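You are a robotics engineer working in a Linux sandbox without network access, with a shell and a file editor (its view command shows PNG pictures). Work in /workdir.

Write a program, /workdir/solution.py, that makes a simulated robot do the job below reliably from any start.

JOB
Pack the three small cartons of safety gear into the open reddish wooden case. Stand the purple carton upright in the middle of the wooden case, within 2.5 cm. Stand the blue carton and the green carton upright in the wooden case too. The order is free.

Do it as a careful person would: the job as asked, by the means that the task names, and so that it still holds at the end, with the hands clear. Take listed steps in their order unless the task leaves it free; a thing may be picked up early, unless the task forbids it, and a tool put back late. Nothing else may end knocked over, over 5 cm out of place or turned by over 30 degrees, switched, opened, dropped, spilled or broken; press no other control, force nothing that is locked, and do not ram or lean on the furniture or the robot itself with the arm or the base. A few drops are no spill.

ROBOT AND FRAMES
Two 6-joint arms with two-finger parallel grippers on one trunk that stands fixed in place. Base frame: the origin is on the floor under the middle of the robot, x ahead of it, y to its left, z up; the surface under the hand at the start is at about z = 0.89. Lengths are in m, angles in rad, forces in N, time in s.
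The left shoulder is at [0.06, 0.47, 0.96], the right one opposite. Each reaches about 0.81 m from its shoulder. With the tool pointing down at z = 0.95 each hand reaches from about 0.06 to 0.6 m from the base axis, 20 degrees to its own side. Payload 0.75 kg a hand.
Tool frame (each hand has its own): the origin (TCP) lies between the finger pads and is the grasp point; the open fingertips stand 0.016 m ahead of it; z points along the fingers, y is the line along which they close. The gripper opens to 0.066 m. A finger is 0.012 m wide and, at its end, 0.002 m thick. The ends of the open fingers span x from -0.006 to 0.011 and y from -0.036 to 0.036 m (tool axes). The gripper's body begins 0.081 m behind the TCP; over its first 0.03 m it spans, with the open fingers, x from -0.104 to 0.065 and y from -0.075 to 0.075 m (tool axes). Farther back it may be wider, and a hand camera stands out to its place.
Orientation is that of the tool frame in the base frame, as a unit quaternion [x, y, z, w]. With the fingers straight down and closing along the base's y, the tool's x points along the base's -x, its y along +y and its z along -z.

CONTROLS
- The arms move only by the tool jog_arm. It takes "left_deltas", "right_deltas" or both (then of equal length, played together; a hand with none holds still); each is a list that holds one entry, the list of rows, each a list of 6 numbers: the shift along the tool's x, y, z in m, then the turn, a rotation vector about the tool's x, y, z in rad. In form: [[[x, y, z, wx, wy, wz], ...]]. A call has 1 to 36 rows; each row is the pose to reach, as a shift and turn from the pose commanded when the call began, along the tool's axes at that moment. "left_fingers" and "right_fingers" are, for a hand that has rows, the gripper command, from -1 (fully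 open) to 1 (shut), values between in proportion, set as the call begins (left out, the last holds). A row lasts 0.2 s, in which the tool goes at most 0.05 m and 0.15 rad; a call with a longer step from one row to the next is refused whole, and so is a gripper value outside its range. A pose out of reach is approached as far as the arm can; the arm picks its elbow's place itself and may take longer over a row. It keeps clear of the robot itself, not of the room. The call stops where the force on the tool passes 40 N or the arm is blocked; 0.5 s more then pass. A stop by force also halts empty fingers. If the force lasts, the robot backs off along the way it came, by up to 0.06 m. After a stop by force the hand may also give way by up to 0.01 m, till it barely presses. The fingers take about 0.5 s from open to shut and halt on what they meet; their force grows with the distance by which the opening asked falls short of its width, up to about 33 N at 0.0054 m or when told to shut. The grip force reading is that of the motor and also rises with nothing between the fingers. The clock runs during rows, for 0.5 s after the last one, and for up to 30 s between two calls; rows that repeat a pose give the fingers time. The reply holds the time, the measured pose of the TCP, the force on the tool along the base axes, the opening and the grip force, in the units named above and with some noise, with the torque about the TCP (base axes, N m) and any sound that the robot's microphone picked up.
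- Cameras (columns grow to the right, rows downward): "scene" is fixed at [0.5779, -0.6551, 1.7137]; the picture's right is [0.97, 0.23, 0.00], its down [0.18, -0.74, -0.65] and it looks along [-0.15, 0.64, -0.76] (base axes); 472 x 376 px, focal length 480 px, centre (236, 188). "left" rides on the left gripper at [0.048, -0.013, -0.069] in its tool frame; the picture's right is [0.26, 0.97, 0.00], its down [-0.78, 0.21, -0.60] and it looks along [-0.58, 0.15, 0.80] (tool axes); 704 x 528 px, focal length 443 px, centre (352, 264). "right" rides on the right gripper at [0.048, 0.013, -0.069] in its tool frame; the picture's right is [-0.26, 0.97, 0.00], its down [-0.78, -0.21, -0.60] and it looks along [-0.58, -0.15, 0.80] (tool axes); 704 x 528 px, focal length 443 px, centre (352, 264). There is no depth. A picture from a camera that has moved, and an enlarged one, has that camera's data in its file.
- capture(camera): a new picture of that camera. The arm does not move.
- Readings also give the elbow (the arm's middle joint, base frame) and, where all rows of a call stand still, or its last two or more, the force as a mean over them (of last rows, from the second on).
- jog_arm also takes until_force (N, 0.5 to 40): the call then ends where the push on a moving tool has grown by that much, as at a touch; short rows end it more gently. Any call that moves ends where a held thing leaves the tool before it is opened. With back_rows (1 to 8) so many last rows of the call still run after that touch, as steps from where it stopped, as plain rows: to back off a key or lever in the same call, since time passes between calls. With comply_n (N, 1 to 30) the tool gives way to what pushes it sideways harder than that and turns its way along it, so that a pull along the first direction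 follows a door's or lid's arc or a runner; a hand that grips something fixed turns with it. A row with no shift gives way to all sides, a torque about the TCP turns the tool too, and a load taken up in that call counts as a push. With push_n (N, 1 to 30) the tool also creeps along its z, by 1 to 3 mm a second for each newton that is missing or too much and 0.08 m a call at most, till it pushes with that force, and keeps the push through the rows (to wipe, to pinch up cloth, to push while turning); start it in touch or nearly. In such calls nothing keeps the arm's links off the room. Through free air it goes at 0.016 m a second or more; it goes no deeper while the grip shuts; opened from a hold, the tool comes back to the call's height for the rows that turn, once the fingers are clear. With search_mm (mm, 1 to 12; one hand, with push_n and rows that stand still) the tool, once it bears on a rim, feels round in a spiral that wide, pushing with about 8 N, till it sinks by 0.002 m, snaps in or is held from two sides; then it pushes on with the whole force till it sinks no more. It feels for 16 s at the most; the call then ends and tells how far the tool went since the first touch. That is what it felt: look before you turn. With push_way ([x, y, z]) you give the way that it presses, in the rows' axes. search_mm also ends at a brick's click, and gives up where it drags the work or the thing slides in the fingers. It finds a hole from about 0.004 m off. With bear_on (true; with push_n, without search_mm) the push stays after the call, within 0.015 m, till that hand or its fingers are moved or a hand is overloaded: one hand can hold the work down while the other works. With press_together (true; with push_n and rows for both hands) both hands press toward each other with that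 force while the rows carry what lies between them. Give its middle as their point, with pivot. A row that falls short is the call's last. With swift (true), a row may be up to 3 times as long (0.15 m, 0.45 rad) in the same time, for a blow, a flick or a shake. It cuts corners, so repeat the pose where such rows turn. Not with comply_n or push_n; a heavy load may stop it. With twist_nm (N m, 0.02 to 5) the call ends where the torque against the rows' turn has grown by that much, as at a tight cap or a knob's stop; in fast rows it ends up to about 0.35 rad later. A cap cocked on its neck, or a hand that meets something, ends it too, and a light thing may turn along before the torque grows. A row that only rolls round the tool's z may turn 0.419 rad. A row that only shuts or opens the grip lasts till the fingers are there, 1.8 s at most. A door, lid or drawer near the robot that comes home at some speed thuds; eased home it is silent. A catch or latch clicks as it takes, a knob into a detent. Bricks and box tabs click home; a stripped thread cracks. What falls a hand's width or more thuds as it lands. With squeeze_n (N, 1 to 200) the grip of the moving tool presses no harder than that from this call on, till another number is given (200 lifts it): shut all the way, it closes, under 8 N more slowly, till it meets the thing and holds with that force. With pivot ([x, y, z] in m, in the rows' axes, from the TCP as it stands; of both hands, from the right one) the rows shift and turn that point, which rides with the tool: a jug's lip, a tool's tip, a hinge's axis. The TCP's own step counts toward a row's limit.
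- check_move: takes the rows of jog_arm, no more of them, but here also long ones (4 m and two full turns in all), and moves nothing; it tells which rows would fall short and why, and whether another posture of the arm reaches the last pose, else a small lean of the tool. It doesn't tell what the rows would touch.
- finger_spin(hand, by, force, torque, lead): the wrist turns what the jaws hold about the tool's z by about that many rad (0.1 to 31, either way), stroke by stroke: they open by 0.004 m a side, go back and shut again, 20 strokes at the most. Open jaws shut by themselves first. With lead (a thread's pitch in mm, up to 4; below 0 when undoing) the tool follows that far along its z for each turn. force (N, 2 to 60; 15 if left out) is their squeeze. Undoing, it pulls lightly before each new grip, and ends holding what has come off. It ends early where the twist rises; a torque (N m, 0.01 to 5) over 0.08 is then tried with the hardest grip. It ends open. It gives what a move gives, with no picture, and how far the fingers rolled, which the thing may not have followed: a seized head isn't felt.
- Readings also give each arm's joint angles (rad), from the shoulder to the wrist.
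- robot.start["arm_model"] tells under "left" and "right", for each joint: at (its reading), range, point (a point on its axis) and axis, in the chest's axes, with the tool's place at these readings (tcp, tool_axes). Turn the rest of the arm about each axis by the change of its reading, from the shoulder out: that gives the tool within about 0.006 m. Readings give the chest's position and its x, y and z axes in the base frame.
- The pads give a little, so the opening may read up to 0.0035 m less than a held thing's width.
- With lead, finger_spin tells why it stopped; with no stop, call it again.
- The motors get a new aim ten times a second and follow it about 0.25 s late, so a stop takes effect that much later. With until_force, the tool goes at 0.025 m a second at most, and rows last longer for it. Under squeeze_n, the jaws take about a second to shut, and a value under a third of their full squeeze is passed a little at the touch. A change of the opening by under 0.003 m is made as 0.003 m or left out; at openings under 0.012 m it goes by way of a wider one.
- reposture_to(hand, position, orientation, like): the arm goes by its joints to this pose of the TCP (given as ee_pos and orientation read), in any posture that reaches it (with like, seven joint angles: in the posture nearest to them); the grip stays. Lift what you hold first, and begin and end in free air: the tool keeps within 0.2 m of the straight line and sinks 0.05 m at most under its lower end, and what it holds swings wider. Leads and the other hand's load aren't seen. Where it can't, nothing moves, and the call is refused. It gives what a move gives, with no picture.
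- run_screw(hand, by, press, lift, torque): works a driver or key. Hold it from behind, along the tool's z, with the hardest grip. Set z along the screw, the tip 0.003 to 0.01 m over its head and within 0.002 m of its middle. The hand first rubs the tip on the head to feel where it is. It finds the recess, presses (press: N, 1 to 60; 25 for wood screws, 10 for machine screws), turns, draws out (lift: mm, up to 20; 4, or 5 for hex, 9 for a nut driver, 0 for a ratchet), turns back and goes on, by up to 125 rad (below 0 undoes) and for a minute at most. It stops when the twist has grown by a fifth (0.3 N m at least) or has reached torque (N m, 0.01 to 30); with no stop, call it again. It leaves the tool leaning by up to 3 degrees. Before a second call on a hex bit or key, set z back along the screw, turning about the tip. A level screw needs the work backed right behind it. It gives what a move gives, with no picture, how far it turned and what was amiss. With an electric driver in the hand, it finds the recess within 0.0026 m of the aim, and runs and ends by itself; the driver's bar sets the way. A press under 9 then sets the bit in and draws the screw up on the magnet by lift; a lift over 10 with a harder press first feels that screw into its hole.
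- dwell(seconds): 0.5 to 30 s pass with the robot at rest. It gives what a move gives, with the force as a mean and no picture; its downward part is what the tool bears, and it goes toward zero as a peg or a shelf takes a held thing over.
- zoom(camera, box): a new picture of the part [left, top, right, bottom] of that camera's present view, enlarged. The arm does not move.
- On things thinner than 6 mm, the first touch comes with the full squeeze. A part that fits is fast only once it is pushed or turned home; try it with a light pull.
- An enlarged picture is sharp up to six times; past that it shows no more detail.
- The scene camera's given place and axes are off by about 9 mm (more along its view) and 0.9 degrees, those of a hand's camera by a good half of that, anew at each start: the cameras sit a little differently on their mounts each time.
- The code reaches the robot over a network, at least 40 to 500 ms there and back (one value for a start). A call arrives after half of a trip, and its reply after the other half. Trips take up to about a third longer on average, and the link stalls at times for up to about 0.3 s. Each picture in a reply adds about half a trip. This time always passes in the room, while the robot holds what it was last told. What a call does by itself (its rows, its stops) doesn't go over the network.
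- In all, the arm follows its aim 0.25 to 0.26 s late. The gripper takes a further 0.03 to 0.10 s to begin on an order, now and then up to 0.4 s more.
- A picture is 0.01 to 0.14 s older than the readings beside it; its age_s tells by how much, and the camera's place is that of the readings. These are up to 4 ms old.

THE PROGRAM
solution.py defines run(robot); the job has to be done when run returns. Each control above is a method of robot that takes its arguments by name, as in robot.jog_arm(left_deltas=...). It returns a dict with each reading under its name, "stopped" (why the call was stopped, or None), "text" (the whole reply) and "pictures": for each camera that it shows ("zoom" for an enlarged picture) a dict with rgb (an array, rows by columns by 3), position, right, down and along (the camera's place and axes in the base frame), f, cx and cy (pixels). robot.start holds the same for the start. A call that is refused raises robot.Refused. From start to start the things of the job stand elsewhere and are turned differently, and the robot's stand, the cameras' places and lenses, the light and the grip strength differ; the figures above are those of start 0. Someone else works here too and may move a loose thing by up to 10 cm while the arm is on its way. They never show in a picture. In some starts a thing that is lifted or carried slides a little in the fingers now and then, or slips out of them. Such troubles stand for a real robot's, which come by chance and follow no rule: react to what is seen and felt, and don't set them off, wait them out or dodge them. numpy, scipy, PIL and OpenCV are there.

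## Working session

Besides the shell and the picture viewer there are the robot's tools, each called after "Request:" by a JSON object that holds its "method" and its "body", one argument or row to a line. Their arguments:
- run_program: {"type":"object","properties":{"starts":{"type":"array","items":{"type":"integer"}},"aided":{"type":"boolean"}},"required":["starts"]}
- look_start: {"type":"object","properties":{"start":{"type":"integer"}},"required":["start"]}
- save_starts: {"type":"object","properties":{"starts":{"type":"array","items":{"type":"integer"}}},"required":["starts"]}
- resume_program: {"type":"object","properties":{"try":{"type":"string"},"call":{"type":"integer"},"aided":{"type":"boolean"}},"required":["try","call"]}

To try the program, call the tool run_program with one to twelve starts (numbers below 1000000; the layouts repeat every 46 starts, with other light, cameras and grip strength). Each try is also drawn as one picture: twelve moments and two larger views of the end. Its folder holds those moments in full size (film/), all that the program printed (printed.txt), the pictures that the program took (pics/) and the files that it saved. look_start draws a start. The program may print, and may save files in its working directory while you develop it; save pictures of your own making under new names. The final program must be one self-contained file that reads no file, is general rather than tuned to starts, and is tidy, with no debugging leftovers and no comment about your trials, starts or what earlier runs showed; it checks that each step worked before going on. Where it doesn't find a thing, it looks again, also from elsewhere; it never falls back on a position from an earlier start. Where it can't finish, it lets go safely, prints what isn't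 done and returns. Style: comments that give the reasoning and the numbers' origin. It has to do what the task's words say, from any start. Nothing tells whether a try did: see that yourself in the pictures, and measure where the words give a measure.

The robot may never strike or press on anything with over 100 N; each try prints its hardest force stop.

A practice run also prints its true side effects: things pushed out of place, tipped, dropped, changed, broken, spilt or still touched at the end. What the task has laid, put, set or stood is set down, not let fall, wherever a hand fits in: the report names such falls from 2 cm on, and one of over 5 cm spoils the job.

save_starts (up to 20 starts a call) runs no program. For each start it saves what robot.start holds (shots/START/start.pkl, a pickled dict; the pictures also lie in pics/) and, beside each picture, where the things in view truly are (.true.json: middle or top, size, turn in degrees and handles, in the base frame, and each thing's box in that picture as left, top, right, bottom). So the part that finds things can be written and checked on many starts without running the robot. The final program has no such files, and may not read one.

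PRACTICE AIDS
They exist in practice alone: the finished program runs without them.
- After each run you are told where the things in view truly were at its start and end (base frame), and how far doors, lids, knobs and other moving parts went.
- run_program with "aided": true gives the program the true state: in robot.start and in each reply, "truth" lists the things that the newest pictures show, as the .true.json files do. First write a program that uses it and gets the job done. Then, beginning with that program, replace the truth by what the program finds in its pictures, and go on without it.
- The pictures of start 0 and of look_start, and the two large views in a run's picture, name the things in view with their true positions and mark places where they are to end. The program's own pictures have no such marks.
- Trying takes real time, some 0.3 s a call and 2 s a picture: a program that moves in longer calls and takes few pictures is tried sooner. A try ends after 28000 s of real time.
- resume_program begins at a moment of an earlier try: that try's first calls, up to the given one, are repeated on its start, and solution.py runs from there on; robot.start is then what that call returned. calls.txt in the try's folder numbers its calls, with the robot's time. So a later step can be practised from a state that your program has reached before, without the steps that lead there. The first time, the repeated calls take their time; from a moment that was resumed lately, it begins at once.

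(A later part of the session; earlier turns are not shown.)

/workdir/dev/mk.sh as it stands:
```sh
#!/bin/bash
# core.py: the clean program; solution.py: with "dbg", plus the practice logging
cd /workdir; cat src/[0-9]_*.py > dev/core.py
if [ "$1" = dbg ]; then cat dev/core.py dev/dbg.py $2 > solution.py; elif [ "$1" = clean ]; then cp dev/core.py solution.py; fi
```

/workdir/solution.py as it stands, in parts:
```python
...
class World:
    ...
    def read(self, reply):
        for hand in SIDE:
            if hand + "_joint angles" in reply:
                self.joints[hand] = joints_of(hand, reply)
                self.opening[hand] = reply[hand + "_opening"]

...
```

```bash
cd /workdir; cat src/4_plan.py src/5_arm.py
```

```text
# ------------------------------------------------------------------------------ planning
# Costs are in one rough unit of risk: 1 is a gap of 15 mm, about three times the error
# that is left of a hand's place; beyond HOPELESS a move is not made.

HOPELESS = 60
DETOUR = 7              # setting a carton down on the way, to take it anew
MIDDLE = 0.025          # the job's tolerance for the purple carton

Grip = namedtuple("Grip", "hand pose cost")     # pose: the hand in the upright carton's frame
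Move = namedtuple("Move", "name grip source target")

# Straight down and central is the safest grip. What counts most is the room for a slide: how
# far the fingertips reach down from the carton's top. The deepest grip leaves 15 mm between
# the carton and the gripper's body. Leaning the hand adds up to 0.19 of reach, but lowers
# the camera towards the rim, which only a shallower grip makes up for.
GRIPS = [Grip(hand, hand_pose([-back, 0, CARTON[2] / 2 - depth], 0, lean * DEG),
              (lean / 50) ** 2 + back / 0.02 + np.exp(4 - (depth + 0.016 * np.cos(lean * DEG)) / SLIDE))
         for hand in SIDE for lean in (0, 15, 30, 40, 50, 60, 75)
         for depth in (0.052, 0.046, 0.04, 0.033, 0.026, 0.018) for back in (0, 0.015)]

# The carton's outline in plan, as balls at a height that meets both walls and cartons.
FOOTPRINT = np.array([(x, 0, -0.02, 0.02) for x in (-0.0175, 0, 0.0175)]
                     + [(x, y, -0.02, 0) for x in (-0.0375, 0.0375) for y in (-0.02, 0.02)])


def parked(hand, facing=None):
    """Near its own shoulder, out of the other arm's way, with the camera on the work."""
    place = np.array([0.28, 0.38 * SIDE[hand], 1.15])
    x, y, _ = ([0.55, 0, RIM] if facing is None else facing) - place
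    return hand_pose(place, np.arctan2(y, x), 35 * DEG)


def gaps(points, name, pose):
    """Distance from points to a carton or to the case's walls; below zero inside them."""
    local = np.abs(apply(inv(pose), points))
    if name == "case":
        ring = (local[..., :2] - (CASE[:2] - WALL) / 2).max(-1)
        out = np.stack([np.abs(ring) - WALL / 2, local[..., 2] - CASE[2] / 2], -1)
    else:
        out = local - CARTON / 2
    return norm(np.maximum(out, 0), axis=-1) + np.minimum(out.max(-1), 0)


def risk(gap):
    return np.exp(np.minimum((0.015 - gap) / 0.005, 20))


def strain(hand, tool):
    """Cost of a pose for the arm, which needs room for corrections and for the way up."""
    room = np.minimum(*(joint_room(inverse(hand, shift([0, 0, up]) @ tool)) for up in (0, 0.04)))
    apart = norm(tool[..., :3, 3] - parked(OTHER[hand])[:3, 3], axis=-1)
    return (np.exp((norm(wrist_of(hand, tool), axis=-1) - REACH + 0.006) / 0.004)
            + 6 * np.exp(-room / (4 * DEG)) + np.exp((0.24 - apart) / 0.015))


class Stances:
    """The cost of each grip on a carton at each spot. Taking it there and leaving it there
    are the same movement, so one table serves for both."""

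    def __init__(self, spots, grips, extra=0):
        self.spots = spots
        hand = gripper_balls(0.056)
        self.radii = np.r_[hand[:, 3], FOOTPRINT[:, 3], FOOTPRINT[:, 3]]
        self.plain = np.full((len(spots), len(grips)), np.inf)
        balls = []
        for k, grip in enumerate(grips):
            tool = spots @ grip.pose
            cost = strain(grip.hand, tool) + extra
            fine = cost < HOPELESS
            body, foot = apply(tool[fine], hand[:, :3]), apply(spots[fine], FOOTPRINT[:, :3])
            self.plain[fine, k] = cost[fine] + risk((body[..., 2] - hand[:, 3]).min(-1) - BENCH)
            # At the end of its reach the hand leans as it rises, and the carton's base swings out.
            high = shift([0, 0, CARTON[2]]) @ tool[fine]
            base = apply(inv(grip.pose), np.array([[0, 0, -CARTON[2] / 2]]))
            swung = apply(within_reach(grip.hand, high), base) - apply(high, base)
            balls.append(np.concatenate([body, foot, foot + swung], 1))
        self.balls = np.concatenate(balls)
        self.risks = {}

    def costs(self, obstacles):
        table = self.plain.T.copy()
        fine = np.isfinite(table)
        for name, pose in obstacles.items():
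            key = name == "case", pose.tobytes()
            if key not in self.risks:
                self.risks[key] = risk((gaps(self.balls, name, pose) - self.radii).min(-1))
            table[fine] += self.risks[key]
        return table.T


def spots_at(places, frame, height, count):
    """Upright cartons at these places of a frame, each at so many headings."""
    yaws = turn("z", np.arange(count) * 2 * np.pi / count)
    spots = (frame @ shift(np.c_[places, np.zeros(len(places))])[:, None] @ yaws).reshape(-1, 4, 4)
    spots[:, 2, 3] = height + CARTON[2] / 2
    return spots


def goal_stances(name, case, grips):
    if name == "purple":
        # Where the middle is hard to reach, half of the tolerance may be spent.
        ring = np.arange(8) * np.pi / 4
        places = np.r_[[[0, 0]], np.c_[np.cos(ring), np.sin(ring)] * MIDDLE / 2]
        return Stances(spots_at(places, case, FLOOR, 24), grips, np.repeat([0] + [5] * 8, 24))
    # The others go along the walls, 6 to 30 mm from them, and leave the middle free.
    grid = itertools.product(np.arange(-6, 7) * 0.01, np.arange(-10, 11) * 0.01)
    spots = spots_at([place for place in grid if norm(place) > 0.058], case, FLOOR, 24)
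    corners = apply(inv(case) @ spots, EDGE_FROM * CARTON)[..., :2]
    room = (CASE[:2] / 2 - WALL - np.abs(corners)).min((1, 2))
    return Stances(spots[(room > 0.006) & (room < 0.03)], grips)


def bench_stances(case, places, grips):
    """Spots for a stop on the way: where cartons stand or stood, and between there and the case."""
    corners = apply(case, EDGE_FROM * CASE)[:, :2]
    hull = cv2.convexHull(np.array([*places, *corners], np.float32))
    grid = itertools.product(np.arange(0.2, 0.8, 0.035), np.arange(-0.6, 0.6, 0.035))
    places = [place for place in [*places, *grid]
              if cv2.pointPolygonTest(hull, tuple(map(float, place)), True) > -0.001
              and not in_case(case, [*place, BENCH])]
    return Stances(spots_at(places, np.eye(4), BENCH, 12), grips)


class Planner:
    """Searches the orders and a few spots for each carton, since one that stands in the
    case may bar the hand's way to the next, and one on the bench the way to its neighbour."""

    def __init__(self, world, places, failures):
        self.poses, self.places, self.failures = world.standing(), places, failures
        self.middles = {name: world.pose(name)[:3, 3] for name in CARTONS}
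        self.held = next((name for name in CARTONS if world.holder[name]), None)
        self.grips, self.price = GRIPS, np.array([grip.cost for grip in GRIPS])
        if self.held:
            # The grip that a hand has is one more in the tables, but not one to choose.
            self.grips = GRIPS + [Grip(world.holder[self.held], inv(world.local(self.held)), 0)]
            self.price = np.r_[self.price, np.inf]
        self.sources = {name: Stances(pose @ HALF_TURNS, self.grips)
                        for name, pose in self.poses.items() if name != "case"}
        middle, sides = (goal_stances(name, self.poses["case"], self.grips) for name in CARTONS[:2])
        self.goals = {"purple": middle, "blue": sides, "green": sides}

    def bench(self):
        places = sum(self.places.values(), [self.poses[name][:2, 3] for name in self.sources])
        return bench_stances(self.poses["case"], places, self.grips)

    def carry(self, name):
        """A short way to a stop gives the carton less time to slip."""
        return norm(self.bench.spots[:, :3, 3] - self.middles[name], axis=1, keepdims=True) / 0.2

    def grudge(self, name):
        """Each move that went wrong makes its arm and lean dearer, so that others get tried."""
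        failed = [move.grip for move in self.failures if move.name == name]
        return np.array([sum(grip.hand == other.hand and abs(lean_of(grip.pose) - lean_of(other.pose)) < 0.1
                             for other in failed) for grip in self.grips])

    def options(self, name, poses):
        """Up to eight (cost, first move, final spot), the spots some way apart."""
        others = {other: pose for other, pose in poses.items() if other != name}
        if name == self.held:
            take = np.where(np.isinf(self.price), 0, np.inf)[None]
        else:
            take = self.sources[name].costs(others) + self.price + self.grudge(name)
        leave = self.goals[name].costs(others) + self.grudge(name)
        total = leave + take.min(0)
        # A further stop for the same carton is dearer, since the last one did not help.
        stop, detour = None, DETOUR * max(len(self.places[name]), 1) ** 2
        if total.min() > detour + 3:
            bench = self.bench.costs({other: pose for other, pose in others.items()
                                      if pose is self.poses.get(other)})
            first = bench + take.min(0) + detour + self.carry(name)
            # The second grip may come from either end: six of the twelve headings further on.
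            turned = np.roll(bench.reshape(-1, 12, len(self.grips)), 6, 1).reshape(bench.shape)
            both = first.min(1)[:, None] + np.minimum(bench, turned) + self.price
            if (both + leave.min(0)).min() < total.min():
                stop = (both + leave.min(0)).min(1).argmin()
                total = leave + both[stop]
        spots, found = self.goals[name].spots, []
        while len(found) < 8 and total.min() < np.inf:
            spot, k = np.unravel_index(total.argmin(), total.shape)
            cost, target = total[spot, k], spots[spot]
            if stop is not None:
                k, target = first[stop].argmin(), self.bench.spots[stop]
            source = None if name == self.held else self.sources[name].spots[take[:, k].argmin()]
            found.append((cost, Move(name, self.grips[k], source, target), spots[spot]))
            total[norm(spots[:, :2, 3] - spots[spot, :2, 3], axis=1) < 0.025] = np.inf
        return found

    def search(self, poses, todo, limit=np.inf):
        """(cost, first move) of the cheapest way to pack these cartons for under the limit.
        A carton that cannot be packed counts as hopeless, and the others still go in."""
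        best = min(HOPELESS * len(todo), limit), None
        names = [self.held] if self.held in todo else todo
        choices = [option for name in names for option in self.options(name, poses)]
        for cost, move, final in sorted(choices, key=lambda option: option[0]):
            if cost < min(best[0], HOPELESS):
                rest = [name for name in todo if name != move.name]
                cost += self.search({**poses, move.name: final}, rest, best[0] - cost)[0]
                if cost < best[0] - 1e-6:
                    best = cost, move
        return best

    def first_move(self, todo):
        """The next move; a held carton that has no way into the case goes back on the bench."""
        move = self.search(self.poses, todo)[1]
        if self.held and not move:
            stop = (self.bench.costs(self.poses) + 5 * self.carry(self.held))[:, -1].argmin()
            return Move(self.held, self.grips[-1], None, self.bench.spots[stop])
        return move

# -------------------------------------------------------------------------------- moving

CLEAR = FLOOR + CARTON[2] + 0.025               # all that moves sideways stays above this
BRISK, CAREFUL, GENTLE = 0.035, 0.02, 0.008     # m a row of 0.2 s; turns go at 3.5 rad per m
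SQUEEZE = 20                                    # N: well under the full 33, which would crush a carton


class Setback(Exception):
    """A step did not work out as planned; the job goes on from what is then seen."""


def column(pose, start, end):
    """Poses straight over this one, from one height above it to another."""
    count = 2 + int(abs(end - start) / 0.005)
    return shift(np.linspace([0, 0, start], [0, 0, end], count)) @ pose


def swing(hand, start, end):
    """Poses that take the wrist round the shoulder. The heading is counted from the arm's own
    direction, so that the wrist never winds up to its stop."""
    def measures(pose):
        wrist = wrist_of(hand, pose)
        waist = np.arctan2(wrist[1], wrist[0])
        return [waist, norm(wrist[:2]), pose[2, 3], wrap(yaw_of(pose) - waist), lean_of(pose),
                np.arcsin(pose[2, 1])]

    def poses_with(lean):
        poses = hand_pose(np.zeros(3), waist + heading, lean, bank)
        poses[:, :3, 3] = SHOULDER[hand] + HAND * poses[:, :3, 2]
        poses[:, :2, 3] += np.c_[out * np.cos(waist), out * np.sin(waist)]
        poses[:, 2, 3] = height
        return poses

    waist, out, height, heading, lean, bank = np.linspace(measures(start), measures(end), 60).T
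    # The rolls cannot follow through a stretched wrist, so the fingers dip under the forearm's
    # line, on a parabola that nowhere comes nearer to it than 20 degrees.
    forearm = np.pi - inverse(hand, poses_with(lean))[:, 1:3].sum(1)
    return poses_with(np.minimum(lean, forearm - 20 * DEG + heading ** 2 / (40 * DEG)))


def distance(one, other):
    """How far apart two poses are, a turn counted by how far it swings the hand's body."""
    step = to_step(inv(one) @ other)
    return np.maximum(norm(step[..., :3], axis=-1), norm(step[..., 3:], axis=-1) / 3.5)


def lag(hand, q, way):
    """How far the joints come to rest off their aim, after going each this way (1 or -1):
    the sag under the arm's weight, less the friction. Both were fitted to the readings; in
    the shoulder they grow with how far out the wrist is."""
    out = norm(wrist_of(hand, forward(hand, q))[:2])
    sag = np.array([0, 4.5 * out - 0.7, 0.4, 0, 0, 0])
    friction = np.array([0.14, 1.3 * out + 0.6, 0.35, 0.1, 0.17, 0.2])
    return (sag - way * friction) * DEG


class Arm:
    """Takes a hand to true poses, making up for the joints' errors and their lag."""

    def __init__(self, robot, world, hand):
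        self.robot, self.world, self.hand = robot, world, hand
        self.aim = forward(hand, world.joints[hand])    # rows count from the commanded pose
        self.lost = True                                # that pose is known only roughly
        self.way = np.ones(6)                           # the way that each joint last went
        self.trim = np.zeros((2, 6))                    # this arm's own further lag, either way

    def pose(self):
        return self.world.tool(self.hand)

    def load(self):
        return next((name for name in CARTONS if self.world.holder[name] == self.hand), None)

    def command(self, control, **arguments):
        try:
            reply = control(**arguments)
        except self.robot.Refused as refusal:
            raise Setback(f"the {self.hand} arm refused a move: {refusal}") from None
        self.world.read(reply)
        if reply["stopped"] or "out of reach" in reply["text"]:
            self.aim, self.lost = forward(self.hand, self.world.joints[self.hand]), True
            raise Setback(f"the {self.hand} arm was {reply['stopped'] or 'unable to reach a pose'}")

    def jog(self, aims, **options):
        rows = to_step(inv(self.aim) @ np.array(aims)).tolist()
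        self.command(self.robot.jog_arm, **{self.hand + "_deltas": [rows]}, **options)
        self.aim = aims[-1]

    def joints_for(self, poses):
        """The readings at which the hand truly is at these poses."""
        return inverse(self.hand, poses) - self.world.block(("joints", self.hand))

    def take_aim(self, pose):
        """Command a pose close by outright, so that the rows' origin is known exactly."""
        goal, side = self.joints_for(within_reach(self.hand, pose)), -SIDE[self.hand]
        aim = forward(self.hand, goal - lag(self.hand, goal, 0))
        self.command(self.robot.reposture_to, hand=self.hand, position=aim[:3, 3].tolist(),
                     orientation=Rotation.from_matrix(aim[:3, :3]).as_quat().tolist(),
                     like=np.insert(goal * [side, 1, 1, side, 1, side], 2, 0).tolist())
        self.aim, self.lost = aim, False

    def follow(self, poses, pace, learn=True):
        """Go through these poses at this pace and, in free air, learn from the miss."""
        poses = within_reach(self.hand, poses)
        along = np.cumsum(distance(np.r_[self.pose()[None], poses[:-1]], poses))
        marks = np.linspace(0, along[-1], 1 + int(np.ceil(along[-1] / pace + 1e-6)))[1:]
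        goals = self.joints_for(poses[np.searchsorted(along, marks - 1e-9)])
        reached, aims = self.world.joints[self.hand], [self.aim]
        for goal in goals:
            moving = np.abs(goal - reached) > 0.1 * DEG
            self.way = np.where(moving, np.sign(goal - reached), self.way)
            reached = np.where(moving, goal, reached)
            ways = np.array([self.way < 0, self.way > 0])
            aim = forward(self.hand, goal - lag(self.hand, goal, self.way) - (ways * self.trim).sum(0))
            # 0.04 stays within a row's limits of 0.05 m and 0.15 rad.
            count = 1 + int(distance(aims[-1], aim) / 0.04)
            aims += list(aims[-1] @ to_pose(np.linspace(0, to_step(inv(aims[-1]) @ aim), count + 1)[1:]))
        # Twenty rows turn by less than half a turn, which a rotation vector can hold.
        for part in np.array_split(aims[1:], 1 + (len(aims) - 2) // 20):
            self.jog(part)
        if learn and not self.lost:
            # A degree at most, so that a hand that is held back pushes with a few N only.
            miss = self.world.joints[self.hand] - goals[-1]
            self.trim = np.clip(self.trim + 0.8 * ways * miss, -DEG, DEG)

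    def settle(self, pose, within=0.003):
        pose = within_reach(self.hand, pose)
        for _ in range(4):
            if distance(self.pose(), pose) < within:
                return
            self.follow(pose[None], CAREFUL)
        if distance(self.pose(), pose) > within + 0.006:
            raise Setback(f"the {self.hand} hand does not get to its place")

    def lack(self, poses):
        """How much higher the hand and its load must be, to pass over the standing things."""
        balls = gripper_balls(JAWS)
        lowest = (apply(poses, balls[:, :3])[..., 2] - balls[:, 3]).min(-1)
        if self.load():
            carton = poses @ self.world.local(self.load())
            doubt = min(2 * self.world.hang_sigma(self.load()), 3 * SLIDE)
            lowest = np.minimum(lowest, carton[..., 2, 3] - half_height(carton) - doubt)
        return np.maximum(CLEAR - lowest, 0)

    def hoist(self, poses):
        return shift(self.lack(poses)[..., None] * [0, 0, 1]) @ poses

    def rise(self):
        for _ in range(3):
            if self.lack(self.pose()) < 0.008:
                return
            self.follow(column(self.pose(), 0, self.lack(self.pose())), CAREFUL)
        raise Setback(f"the {self.hand} hand does not get clear")

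    def travel(self, pose):
        """Up, and over everything to this pose or to the clear height above it."""
        self.rise()
        end = within_reach(self.hand, self.hoist(pose))
        way = self.hoist(swing(self.hand, self.pose(), end))
        if self.lost:
            self.take_aim(way[0])
        if distance(self.pose(), end) > 0.01:
            self.follow(way, CAREFUL if self.load() else BRISK)

    def lower(self, pose):
        """Straight down to a pose, after lining up over it."""
        height = self.pose()[2, 3] - pose[2, 3]
        self.settle(shift([0, 0, height]) @ pose, 0.004)
        self.follow(column(pose, height, 0), GENTLE, learn=False)
        if self.pose()[2, 3] > pose[2, 3] + 0.018:
            raise Setback(f"the {self.hand} hand has met something on its way down")

    def touch_down(self, pose):
        """Step down until the hand stays behind, near this pose's height. The force reading is
        mostly friction, while the soft arm presses with only 0.5 N for each mm held back."""
        level = self.pose()[2, 3] - pose[2, 3]
        while level > -0.025:
            before, level = self.pose()[2, 3], level - 0.007
            self.follow(shift([[0, 0, level]]) @ pose, GENTLE, learn=False)
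            height = self.pose()[2, 3] - pose[2, 3]
            # A carton that slides up in the fingers lets the hand sink on, but further behind
            # than the joints' friction alone would leave it.
            stalled = before - self.pose()[2, 3] < 0.003
            if height - level > (0.005 if stalled else 0.009):
                return height
        return -np.inf

    def fingers(self, opening):
        """Open to a width; zero shuts the fingers as far as the gentle squeeze lets them."""
        self.jog([self.aim] * 3, squeeze_n=SQUEEZE, **{self.hand + "_fingers": 1 - 2 * opening / JAWS})

    def gripping(self):
        """The pads give up to 0.0035 and a soft carton as much again, so the opening reads less."""
        return -0.008 < self.world.opening[self.hand] - CARTON[1] < 0.003
```

```bash
cd /workdir; cat src/6_job.py
```

```text
# ------------------------------------------------------------------------------- the job

def vantage(point, heading, lean):
    """Hand pose, well above the cartons, that has a point in the part of the picture
    which the fingers leave free: about 22 degrees ahead of the fingers' direction."""
    pose = hand_pose([*point[:2], CLEAR + 0.045], heading, lean)
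    eye = apply(pose, np.array([[0.048, 0, -0.069]]))[0]
    back = (eye[2] - point[2]) * np.tan(lean + 22 * DEG) - norm(eye[:2] - point[:2])
    return shift(-back * np.array([np.cos(heading), np.sin(heading), 0])) @ pose


class Job:
    def __init__(self, robot):
        self.robot = robot
        self.world = World(robot.start)
        self.arms = {hand: Arm(robot, self.world, hand) for hand in SIDE}
        self.frame = Picture(robot.start["pictures"]["scene"])
        self.places = {name: [] for name in CARTONS}    # where each has stood on the bench
        self.origin = None                              # the pose from which the last was taken
        self.failures = []                              # the moves that have ended in a setback
        for camera in ("scene", *SIDE):
            self.world.observe(camera, robot.start["pictures"][camera])

    # ---- looking

    def look(self, camera):
        return self.world.observe(camera, self.robot.capture(camera=camera)["pictures"][camera])

    def look_closely(self, points, margin):
        """Enlarge the part of the scene picture round these points."""
        seen = apply(inv(self.world.camera("scene")), np.array(points))
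        pixels, pad = self.frame.project(seen), margin * self.frame.f / seen[:, 2:]
        size = [self.frame.width, self.frame.height]
        low, high = np.clip((pixels - pad).min(0), 0, size), np.clip((pixels + pad).max(0), 0, size)
        if (high - low).min() < 30:
            return []
        reply = self.robot.zoom(camera="scene", box=[int(edge) for edge in (*low, *high)])
        return self.world.observe("scene", reply["pictures"]["zoom"])

    def look_around(self):
        """The scene camera on all things, with room for one that has been moved by 0.1."""
        if self.world.missing():
            return self.look("scene")
        return self.look_closely([self.world.pose(name)[:3, 3] for name in THINGS], 0.17)

    def confirm(self, name, seen):
        if self.world.missing():
            raise Setback("a thing is gone from its place")
        if name not in seen:
            self.world.doubt(name)
            raise Setback(f"the {name} one is not to be seen where it was")

    def park(self, hand, facing=None):
        arm, pose = self.arms[hand], parked(hand, facing)
        if distance(arm.pose(), pose) > 0.03:
            arm.travel(pose)
        if not arm.load() and self.world.opening[hand] < JAWS - 0.002:
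            arm.fingers(JAWS)

    def survey(self):
        """Look from both parked hands and the scene, then from ever more places over the
        bench, until every thing that is not in a hand has been seen."""
        world, seen = self.world, []

        def unseen():
            return [name for name in THINGS if name in world.missing()
                    or name not in seen and not world.holder[name]]

        for hand in SIDE:
            if not self.arms[hand].load():
                self.park(hand)
        seen += self.look("left") + self.look("right") + self.look_around()
        for y in (0, 0.3, -0.3):
            if unseen():
                seen += self.look_closely([[0.3, y, RIM], [0.7, y, RIM]], 0.17)
        for hand, side in SIDE.items():
            if not unseen() or self.arms[hand].load():
                continue
            self.park(OTHER[hand])
            spots = [world.pose(name)[:2, 3] for name in unseen() if name in world.known()]
            spots += [(x, y * side) for x, y in ((0.4, 0.15), (0.35, -0.05), (0.65, 0.05), (0.65, 0.3), (0.4, 0.4))]
            for x, y in spots:
                if unseen() and y * side > -0.15:
                    out = [x, y] - SHOULDER[hand][:2]
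                    lean = np.clip(2 * (norm(out) - 0.45), 0, 0.6)
                    self.arms[hand].travel(vantage(np.array([x, y, RIM]), np.arctan2(out[1], out[0]), lean))
                    seen += self.look(hand)
            self.park(hand)
        for name in unseen():
            world.forget(name)
        if world.missing():
            raise Setback("not found: " + ", ".join(world.missing()))

    # ---- judging

    def packed(self, name, tolerance=MIDDLE):
        poses = self.world.standing()
        if name not in poses or "case" not in poses:
            return False
        return (poses[name][2, 2] > 0.95 and in_case(poses["case"], poses[name][:3, 3])
                and (name != "purple" or norm((poses[name] - poses["case"])[:2, 3]) < tolerance))

    def todo(self):
        # The pictures are good to a few mm, so the purple carton is put right from 7 mm short
        # of the tolerance on.
        return [name for name in CARTONS if not self.packed(name, MIDDLE - 0.007)]

    def cost(self, name, grip, spot):
        return Stances(spot[None], [grip]).costs(self.world.standing(but=name))[0, 0]

    def opening_for(self, name, tool):
        """The widest opening that leaves as much room outside the fingers as between them."""
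        for opening in (JAWS, 0.060, 0.055, 0.050):
            balls = gripper_balls(opening)[:12]
            if all(gaps(apply(tool, balls[:, :3]), other, pose).min() > (opening - CARTON[1]) / 2
                   for other, pose in self.world.standing(but=name).items()):
                break
        return opening

    # ---- handling

    def fetch(self, move):
        """Take a carton. It is looked at from above, then over it, then between the fingers,
        since the estimate sharpens on the way and someone may move it meanwhile."""
        name, grip, world = move.name, move.grip, self.world
        arm = self.arms[grip.hand]
        allowed = self.cost(name, grip, move.source) * 1.5 + 4

        def grasp():
            if world.missing():
                raise Setback("a thing is gone from its place")
            world.face(name, move.source)
            if self.cost(name, grip, world.pose(name)) > allowed:
                raise Setback(f"the way to the {name} carton is not as planned")
            return world.pose(name) @ grip.pose

        self.park(OTHER[grip.hand])
        tool = grasp()
        arm.travel(vantage(move.source[:3, 3], yaw_of(tool), lean_of(tool) / 3))
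        arm.fingers(JAWS)
        self.confirm(name, self.look_around() + self.look(grip.hand))
        for _ in range(3):
            tool = grasp()
            arm.travel(tool)
            seen = self.look_around() + self.look(grip.hand)
            if distance(tool, grasp()) < 0.01:
                break
        else:
            raise Setback(f"the {name} carton's place stays uncertain")
        # From higher up, the camera of a leaning hand looks past the carton.
        arm.lower(shift([0, 0, CARTON[2] / 2 - grip.pose[2, 3] + 0.035]) @ grasp())
        self.confirm(name, seen + self.look(grip.hand))
        if distance(tool, grasp()) > 0.02:
            raise Setback(f"the {name} carton is not under the fingers")
        tool = grasp()
        arm.fingers(self.opening_for(name, tool))
        arm.lower(tool)
        self.look(grip.hand)
        if distance(tool, grasp()) > 0.015:
            raise Setback(f"the {name} carton is not between the fingers")
        arm.settle(grasp(), 0.004)
        arm.fingers(0)
        if not arm.gripping():
            raise Setback(f"the fingers did not get the {name} carton")
        self.origin = world.pose(name)
        on_bench = not in_case(world.pose("case"), self.origin[:3, 3])
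        if on_bench:
            self.places[name].append(self.origin[:2, 3])
        world.hold(name, grip.hand)
        arm.rise()
        self.check_hold(arm)
        held = Grip(grip.hand, inv(world.local(name)), 0)
        slid = norm((held.pose - grip.pose)[:3, 3])
        if on_bench and slid > 0.015:
            print(f"The {name} carton has slid by {slid:.3f} m; it is set down to be taken anew.")
            # It may hang by the very fingertips, so it goes straight back down if there is room.
            if self.cost(name, held, self.origin) < allowed + DETOUR:
                self.set_down(arm, self.origin @ held.pose)
            else:
                self.step([])

    def check_hold(self, arm):
        """Whether the carton is still in the fingers, and how it now sits in them; its own
        hand's camera comes last, being too close to see it whole. Returns what was seen."""
        name, watcher = arm.load(), OTHER[arm.hand]
        self.world.allow_slide(name)
        seen = self.look(watcher) + self.look_around() + self.look(arm.hand)
        if self.world.hang_sigma(name) > 0.006:
            middle = self.world.pose(name)[:3, 3]
            self.park(watcher, facing=middle)
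            seen += self.look(watcher) + self.look_closely([middle], 0.12)
        if not arm.gripping():
            raise Setback(f"the {name} carton has left the fingers")
        if self.world.missing():
            raise Setback("a thing is gone from its place")
        return seen

    def deliver(self, move):
        """Stand the held carton on its spot, which goes with the case as that is seen anew."""
        name, world = move.name, self.world
        arm = self.arms[move.grip.hand]
        allowed = min(self.cost(name, move.grip, move.target), HOPELESS) * 1.5 + 4
        in_frame = inv(world.pose("case")) @ move.target
        packing = in_case(world.pose("case"), move.target[:3, 3])

        def release():
            spot = move.target
            if packing:
                world.face("case", move.target @ inv(in_frame))
                spot = world.pose("case") @ in_frame
            grip = Grip(arm.hand, inv(world.local(name)), 0)
            if self.cost(name, grip, spot) > allowed:
                raise Setback(f"the way to the {name} carton's spot is not as planned")
            return spot @ grip.pose

        for _ in range(4):
            tool = release()
            arm.travel(tool)
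            self.confirm("case", self.check_hold(arm))
            if distance(tool, release()) < 0.015:
                break
        else:
            raise Setback(f"the {name} carton's spot stays uncertain")
        arm.lower(shift([0, 0, 0.025]) @ release())
        self.check_hold(arm)
        if norm((tool - release())[:2, 3]) > 0.02:
            raise Setback(f"the {name} carton is not over its spot")
        self.set_down(arm, release())
        arm.travel(vantage(world.pose(name)[:3, 3], yaw_of(arm.pose()), lean_of(arm.pose()) / 2))
        self.confirm(name, self.look_around() + self.look(arm.hand))

    def set_down(self, arm, tool):
        """Lower the hand to about this pose, and let go only once the carton is felt to stand."""
        name = arm.load()
        arm.lower(shift([0, 0, 0.012]) @ tool)
        height = arm.touch_down(tool)
        if abs(height) > 0.02 or not arm.gripping():
            raise Setback(f"the {name} carton does not meet the ground where it should")
        pose = self.world.pose(name)
        arm.follow(shift([[0, 0, height - 0.002]]) @ tool, GENTLE, learn=False)     # press no more
        arm.fingers(self.opening_for(name, arm.pose()))
        self.world.rest(name, pose, RESTING * [0.15, 0.15, 1, 1, 1, 0.15])

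    def get_clear(self):
        """Raise both hands over the things; a hand that has lost its carton opens first."""
        for arm in self.arms.values():
            if arm.load() and not arm.gripping():
                self.world.forget(arm.load())
            if not arm.load() and self.world.opening[arm.hand] < 0.048:
                arm.fingers(0.055)
            arm.rise()

    def step(self, todo):
        """Make the next move of the plan; returns whether there was one."""
        move = Planner(self.world, self.places, self.failures).first_move(todo)
        try:
            if move:
                (self.deliver if self.world.holder[move.name] else self.fetch)(move)
        except Setback:
            self.failures.append(move)
            raise
        return bool(move)

    def pack(self):
        """Six steps do the job, eight with a stop on the way; the rest are for setbacks. Only
        a look from the parked hands says that the job is done, or that nothing more can be."""
        unsure = True
        for _ in range(40):
            try:
                self.get_clear()
                if unsure:
                    self.survey()
                moved = self.step(self.todo())
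                if unsure and not moved:
                    return
                unsure = not moved
            except Setback as setback:
                print("Trying anew:", setback)
                unsure = True

    def withdraw(self):
        """Put what is still held back where it came from, and take both hands away."""
        for _ in range(3):
            try:
                self.get_clear()
                for arm in self.arms.values():
                    if arm.load():
                        tool = self.origin @ inv(self.world.local(arm.load()))
                        arm.travel(tool)
                        self.set_down(arm, tool)
                for hand in SIDE:
                    self.park(hand)
                return
            except Setback as setback:
                print("Trying anew:", setback)


def run(robot):
    job = Job(robot)
    job.pack()
    job.withdraw()
    left_over = [name for name in CARTONS if not job.packed(name)]
    print("Not done: " + ", ".join(left_over) + " not packed." if left_over else "All cartons are packed.")
```

```bash
cd /workdir; cp -r src dev/src_v5; bash dev/mk.sh dbg; cat dev/dbg.py | head -80; cat dev/ghost.py; ls; ls runs 2>/dev/null | tail -3
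```

```text
# ================================================================ practice logging (not final)
import pickle, time, traceback
np.set_printoptions(precision=1, suppress=True, linewidth=200)
NAMES = {'box of mask filters': 'purple', 'box of nitrile gloves': 'blue', 'box of lens wipes': 'green', 'cherry box': 'case'}
LOG, TRUTH, CALLS = [], {}, [0]
import builtins
_F = open('trace.txt', 'w')


def print(*a, **k):
    t = ' '.join(map(str, a)); _F.write(t + '\n'); _F.flush()
    if not t.startswith(('#', 'PLAN', '   STOPPED')): builtins.print('#%d' % CALLS[0], t)


class Spy:
    def __init__(s, robot):
        s.r = robot; s.start = robot.start; s.Refused = robot.Refused; s.note(robot.start); LOG.append(('start', {}, robot.start))
    def note(s, r):
        if r.get('truth'):
            TRUTH.clear()
            for x in r['truth']:
                if x['name'] in NAMES and 'centre' in x: TRUTH[NAMES[x['name']]] = x
    def __getattr__(s, k):
        def call(**kw):
            r = getattr(s.r, k)(**kw); s.note(r); CALLS[0] += 1
            LOG.append((k, kw, r))
            if r.get('stopped'): print('   STOPPED', r['stopped'])
            return r
        return call


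def _wrap(cls, name, after):
    old = getattr(cls, name)
    def new(self, *a, **k):
        t0 = time.process_time(); out = old(self, *a, **k); after(self, out, time.process_time() - t0, *a, **k); return out
    setattr(cls, name, new)


def _obs(W, seen, dt, cam, shot):
    o = []
    for n in W.known():
        P = W.pose(n); tag = n[0].upper() if n in seen else n[0]
        if W.holder[n]:
            L = inv(W.local(n)); tag += '*[%.0f,%.0f,l%.0f]' % (L[0, 3] * 1e3, (0.05 - L[2, 3]) * 1e3, np.degrees(np.arcsin(L[0, 2]))); tag += '?' * int(W.hang_sigma(n) > .006)
        if n in TRUTH:
            x = TRUTH[n]; d = (P[:3, 3] - x['centre']) * 1e3
            tag += '(%.0f,%.0f,%.0f;%.0f)' % (*d, (np.degrees(yaw_of(P)) - x.get('yaw', 0) + 90) % 180 - 90)
        else: tag += '<%.0f,%.0f,%.0f>' % tuple(P[:3, 3] * 1e3)
        if abs(P[2, 2]) < .9: tag += 'LYING'
        o.append(tag)
    print('#%d look %s: %s  cal %s %.1fs' % (CALLS[0], cam, ' '.join(o), ''.join(h[0] for h in SIDE if W.calibrated[h]), dt))


def _fol(A, out, dt, poses, pace, learn=True):
    T = within_reach(A.hand, poses[-1]); P = A.pose(); r = LOG[-1][2]
    print('#%d   %s t%.0f n%d to %s miss %s %.1fdeg F%s open %.1f q4 %.0f%s' % (CALLS[0], A.hand[0], r['t'], len(poses), (T[:3, 3] * 1e3).round().astype(int), (P - T)[:3, 3] * 1e3,
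          norm(to_step(inv(T) @ P)[3:]) / DEG, np.round(r[A.hand + '_ft_force']).astype(int), A.world.opening[A.hand] * 1e3, A.world.joints[A.hand][4] / DEG, '' if learn else ' nl'))


def _fin(A, out, dt, opening):
    r = LOG[-1][2]; print('#%d   %s t%.0f fingers %.0f -> %.1f force %.1f' % (CALLS[0], A.hand[0], r['t'], opening * 1e3, r[A.hand + '_opening'] * 1e3, r[A.hand + '_grip_force']))


def _plan(Pl, m, dt, todo):
    if m is None: print('PLAN none'); return
    g = m.grip; others = {k: v for k, v in Pl.poses.items() if k != m.name}
    c = [Stances(p[None], [g]).costs(others)[0, 0] if p is not None else 0 for p in (m.source, m.target)]; loc = (inv(Pl.poses['case']) @ m.target)[:2, 3]
    print(f"PLAN {m.name} {g.hand} lean {np.degrees(np.arcsin(g.pose[0,2])):.0f} d{(0.05-g.pose[2,3])*1000:.0f} b{-g.pose[0,3]*1000:.0f} to ({loc[0]*1000:.0f},{loc[1]*1000:.0f}) cost {c[0]:.1f}/{c[1]:.1f} {dt:.1f}s")


_wrap(World, 'observe', _obs); _wrap(Arm, 'follow', _fol); _wrap(Arm, 'fingers', _fin); _wrap(Planner, 'first_move', _plan)
_run = run


def run(robot):
    try:
        _run(Spy(robot))
    except BaseException:


# ---- test only: the belief about one thing is displaced, as if the thing had been moved
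G = {'name': None, 'left': 0, 'steps': 0, 'rng': None}
_follow0, _observe0, _step0 = World.follow, World.observe, Job.step


def _gfollow(self, camera, name, picture):
    if name == G['name'] and G['left'] > 0 and not self.holder[name]: return True
    return _follow0(self, camera, name, picture)


def _gobserve(self, camera, shot):
    out = _observe0(self, camera, shot); G['left'] -= 1; return out


def _gstep(self, todo):
    W = self.world
    if G['rng'] is None:
        G['rng'] = np.random.default_rng(int(self.robot.start['pictures']['scene']['rgb'].sum()))
    rng = G['rng']; G['steps'] += 1
    held = any(W.holder.values())
    empty = not any(self.packed(n) for n in CARTONS)
    if todo and G['steps'] <= 5 and ((not held) or (empty and G['steps'] == 2)):
        if held: name = 'case'
        else:
            m = Planner(W, self.places, self.failures).first_move(todo)
            name = m.name if m and rng.random() < .75 else rng.choice(todo)
        for _ in range(200):
            a, r = rng.uniform(0, 2 * np.pi), rng.choice([.02, .04, .07, .1, .1])
            P = W.anchor[name].copy(); mid = P[:3, 3].copy(); yaw = rng.uniform(-.5, .5)
            Q = shift(mid + [r * np.cos(a), r * np.sin(a), 0]) @ turn('z', yaw) @ shift(-mid) @ P
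            pts = apply(Q, EDGE_FROM * SIZE[name] * [1, 1, 0])
            if all(gaps(pts, o, p).min() > .02 and gaps(apply(p, EDGE_FROM * SIZE[o] * [1, 1, 0]), name, Q).min() > .02
                   for o, p in W.standing(but=name).items()) and Q[0, 3] > .27 and Q[0, 3] < .70: break
        else: return _step0(self, todo)
        W.anchor[name] = Q; G['name'] = name; G['left'] = int(rng.choice([0, 0, 2]))
        print('GHOST', name, 'by', round(r, 2), 'yaw', round(np.degrees(yaw)), 'hidden for', G['left'])
    return _step0(self, todo)


World.follow, World.observe, Job.step = _gfollow, _gobserve, _gstep
dev
pics
runs
shots
solution.py
src
start0
031_start310
031_start311
032_start309
```

Request:
{"method": "run_program", "body": {
  "starts": [309,210,234,226],
  "aided": true
}}

```text
start 309: the program ran to its end; ended at 205 s after 125 calls; force stops 0; side effects: none; picture: runs/033_start309/film.png
truly, at the start (base frame, m): box of mask filters middle [0.396, 0.146, 0.94], turned 90.0 degrees; cherry box top [0.605, 0.02, 0.9], turned 86.0 degrees; box of nitrile gloves middle [0.33, -0.083, 0.94], turned -13.0 degrees; box of lens wipes middle [0.468, 0.355, 0.94], turned -73.0 degrees; cherry box middle [0.605, 0.02, 0.925], turned 86.0 degrees
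truly, at the end (base frame, m): box of mask filters middle [0.607, 0.021, 0.95], turned 147.0 degrees; cherry box top [0.605, 0.02, 0.9], turned 86.0 degrees; box of nitrile gloves middle [0.533, -0.016, 0.95], turned -19.0 degrees; box of lens wipes middle [0.53, 0.064, 0.95], turned -50.0 degrees
#125 All cartons are packed.

start 210: the program ran to its end; ended at 152 s after 120 calls; force stops 0; side effects: none; picture: runs/033_start210/film.png
truly, at the start (base frame, m): box of mask filters middle [0.288, 0.039, 0.94], turned 90.0 degrees; cherry box top [0.613, 0.066, 0.9], turned 5.0 degrees; box of nitrile gloves middle [0.405, -0.189, 0.94], turned -78.0 degrees; box of lens wipes middle [0.306, 0.275, 0.94], turned -150.0 degrees; cherry box middle [0.613, 0.066, 0.925], turned 5.0 degrees
truly, at the end (base frame, m): box of mask filters middle [0.614, 0.064, 0.95], turned 124.0 degrees; box of nitrile gloves middle [0.579, -0.017, 0.95], turned -131.0 degrees; box of lens wipes middle [0.57, 0.14, 0.95], turned -176.0 degrees; sanding blank middle [0.513, 0.62, 0.905], turned 70.0 degrees
#120 All cartons are packed.

start 234: the program ran to its end; ended at 302 s after 240 calls; force stops 0; side effects: none; picture: runs/033_start234/film.png
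truly, at the start (base frame, m): box of mask filters middle [0.383, -0.054, 0.94], turned 90.0 degrees; cherry box top [0.65, -0.099, 0.9], turned -59.0 degrees; box of nitrile gloves middle [0.3, -0.187, 0.94], turned -151.0 degrees; box of lens wipes middle [0.282, 0.162, 0.94], turned 168.0 degrees; cherry box middle [0.65, -0.099, 0.925], turned -59.0 degrees
truly, at the end (base frame, m): box of mask filters middle [0.649, -0.101, 0.95], turned 31.0 degrees; cherry box top [0.65, -0.099, 0.9], turned -59.0 degrees; box of nitrile gloves middle [0.611, -0.189, 0.95], turned -165.0 degrees; box of lens wipes middle [0.558, -0.099, 0.95], turned -135.0 degrees; hex bolt middle [0.397, 0.648, 0.898], turned 40.0 degrees; sanding blank middle [0.59, 0.552, 0.905], turned 70.0 degrees
#177 The green carton has slid by 0.037 m; it is set down to be taken anew.
#240 All cartons are packed.

start 226: the program ran to its end; ended at 264 s after 166 calls; force stops 0; side effects: none; picture: runs/033_start226/film.png
truly, at the start (base frame, m): box of mask filters middle [0.35, -0.252, 0.94], turned 90.0 degrees; cherry box top [0.668, -0.169, 0.9], turned -89.0 degrees; box of nitrile gloves middle [0.394, -0.346, 0.94], turned 82.0 degrees; box of lens wipes middle [0.419, -0.022, 0.94], turned -38.0 degrees; hex bolt middle [0.397, 0.648, 0.898], turned 40.0 degrees; sanding blank middle [0.59, 0.39, 0.905], turned 70.0 degrees; hex nut middle [0.686, 0.426, 0.899], turned 1.0 degrees; hex nut middle [0.719, 0.429, 0.899], turned -1.0 degrees; screw tray middle [0.73, 0.45, 0.905], turned 4.0 degrees; hex nut middle [0.75, 0.425, 0.898], turned 2.0 degrees
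truly, at the end (base frame, m): box of mask filters middle [0.665, -0.168, 0.95], turned -163.0 degrees; cherry box top [0.668, -0.169, 0.9], turned -89.0 degrees; box of nitrile gloves middle [0.591, -0.211, 0.95], turned 92.0 degrees; box of lens wipes middle [0.607, -0.127, 0.95], turned -165.0 degrees; sanding blank middle [0.59, 0.39, 0.905], turned 70.0 degrees
#166 All cartons are packed.
```

```bash
cd /workdir; bash dev/mk.sh clean; cp solution.py dev/final_v3.py; md5sum solution.py; grep -n -i -E "truth|pickle|open\(|debug|start [0-9]|trial" solution.py | head; python -m pyflakes solution.py 2>/dev/null | head; python -c "import ast;ast.parse(open('solution.py').read())"; awk 'length>120' solution.py | wc -l; ls dev
```

```text
a543706c995c3bf291e5ef86d9ebe168  solution.py
0
a.png
a0.png
b.png
batch.py
cartcol.pkl
casecol.pkl
chroma.pkl
cmp.py
col.py
core.py
cs.py
cs2.py
cs3.py
cs4.py
cs5.py
cs6.py
cs7.py
dbg.py
ends027.png
ends029.png
exp0.py
exp1.py
exp2.py
exp3.py
exp4.py
exp5.py
f232.png
faces.py
feat.py
final_v1.py
final_v2.py
final_v3.py
fing.py
fits.py
fits_true.py
fric.npy
fric.py
fric2.py
fric3.py
ghost.py
grab.py
h.png
holds.py
keys.py
kin.py
kin0.py
lag.py
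lag2.py
lock.py
m0.png
m12.png
m24.png
m36.png
mk.sh
mkx.sh
mont.py
ov.py
p1.txt
p2.txt
plan_new.txt
plan_old.txt
q1.txt
q2.txt
reg.sh
replay.py
scat.py
src_v1
src_v2
src_v3
src_v4
src_v5
stops.py
strip.py
t1.py
t10.py
t11.py
t2.py
t3.py
t4.py
t5.py
t6.py
t7.py
t8.py
t9.py
tab.py
views
views_old
vis0.py
x.py
x1.py
```

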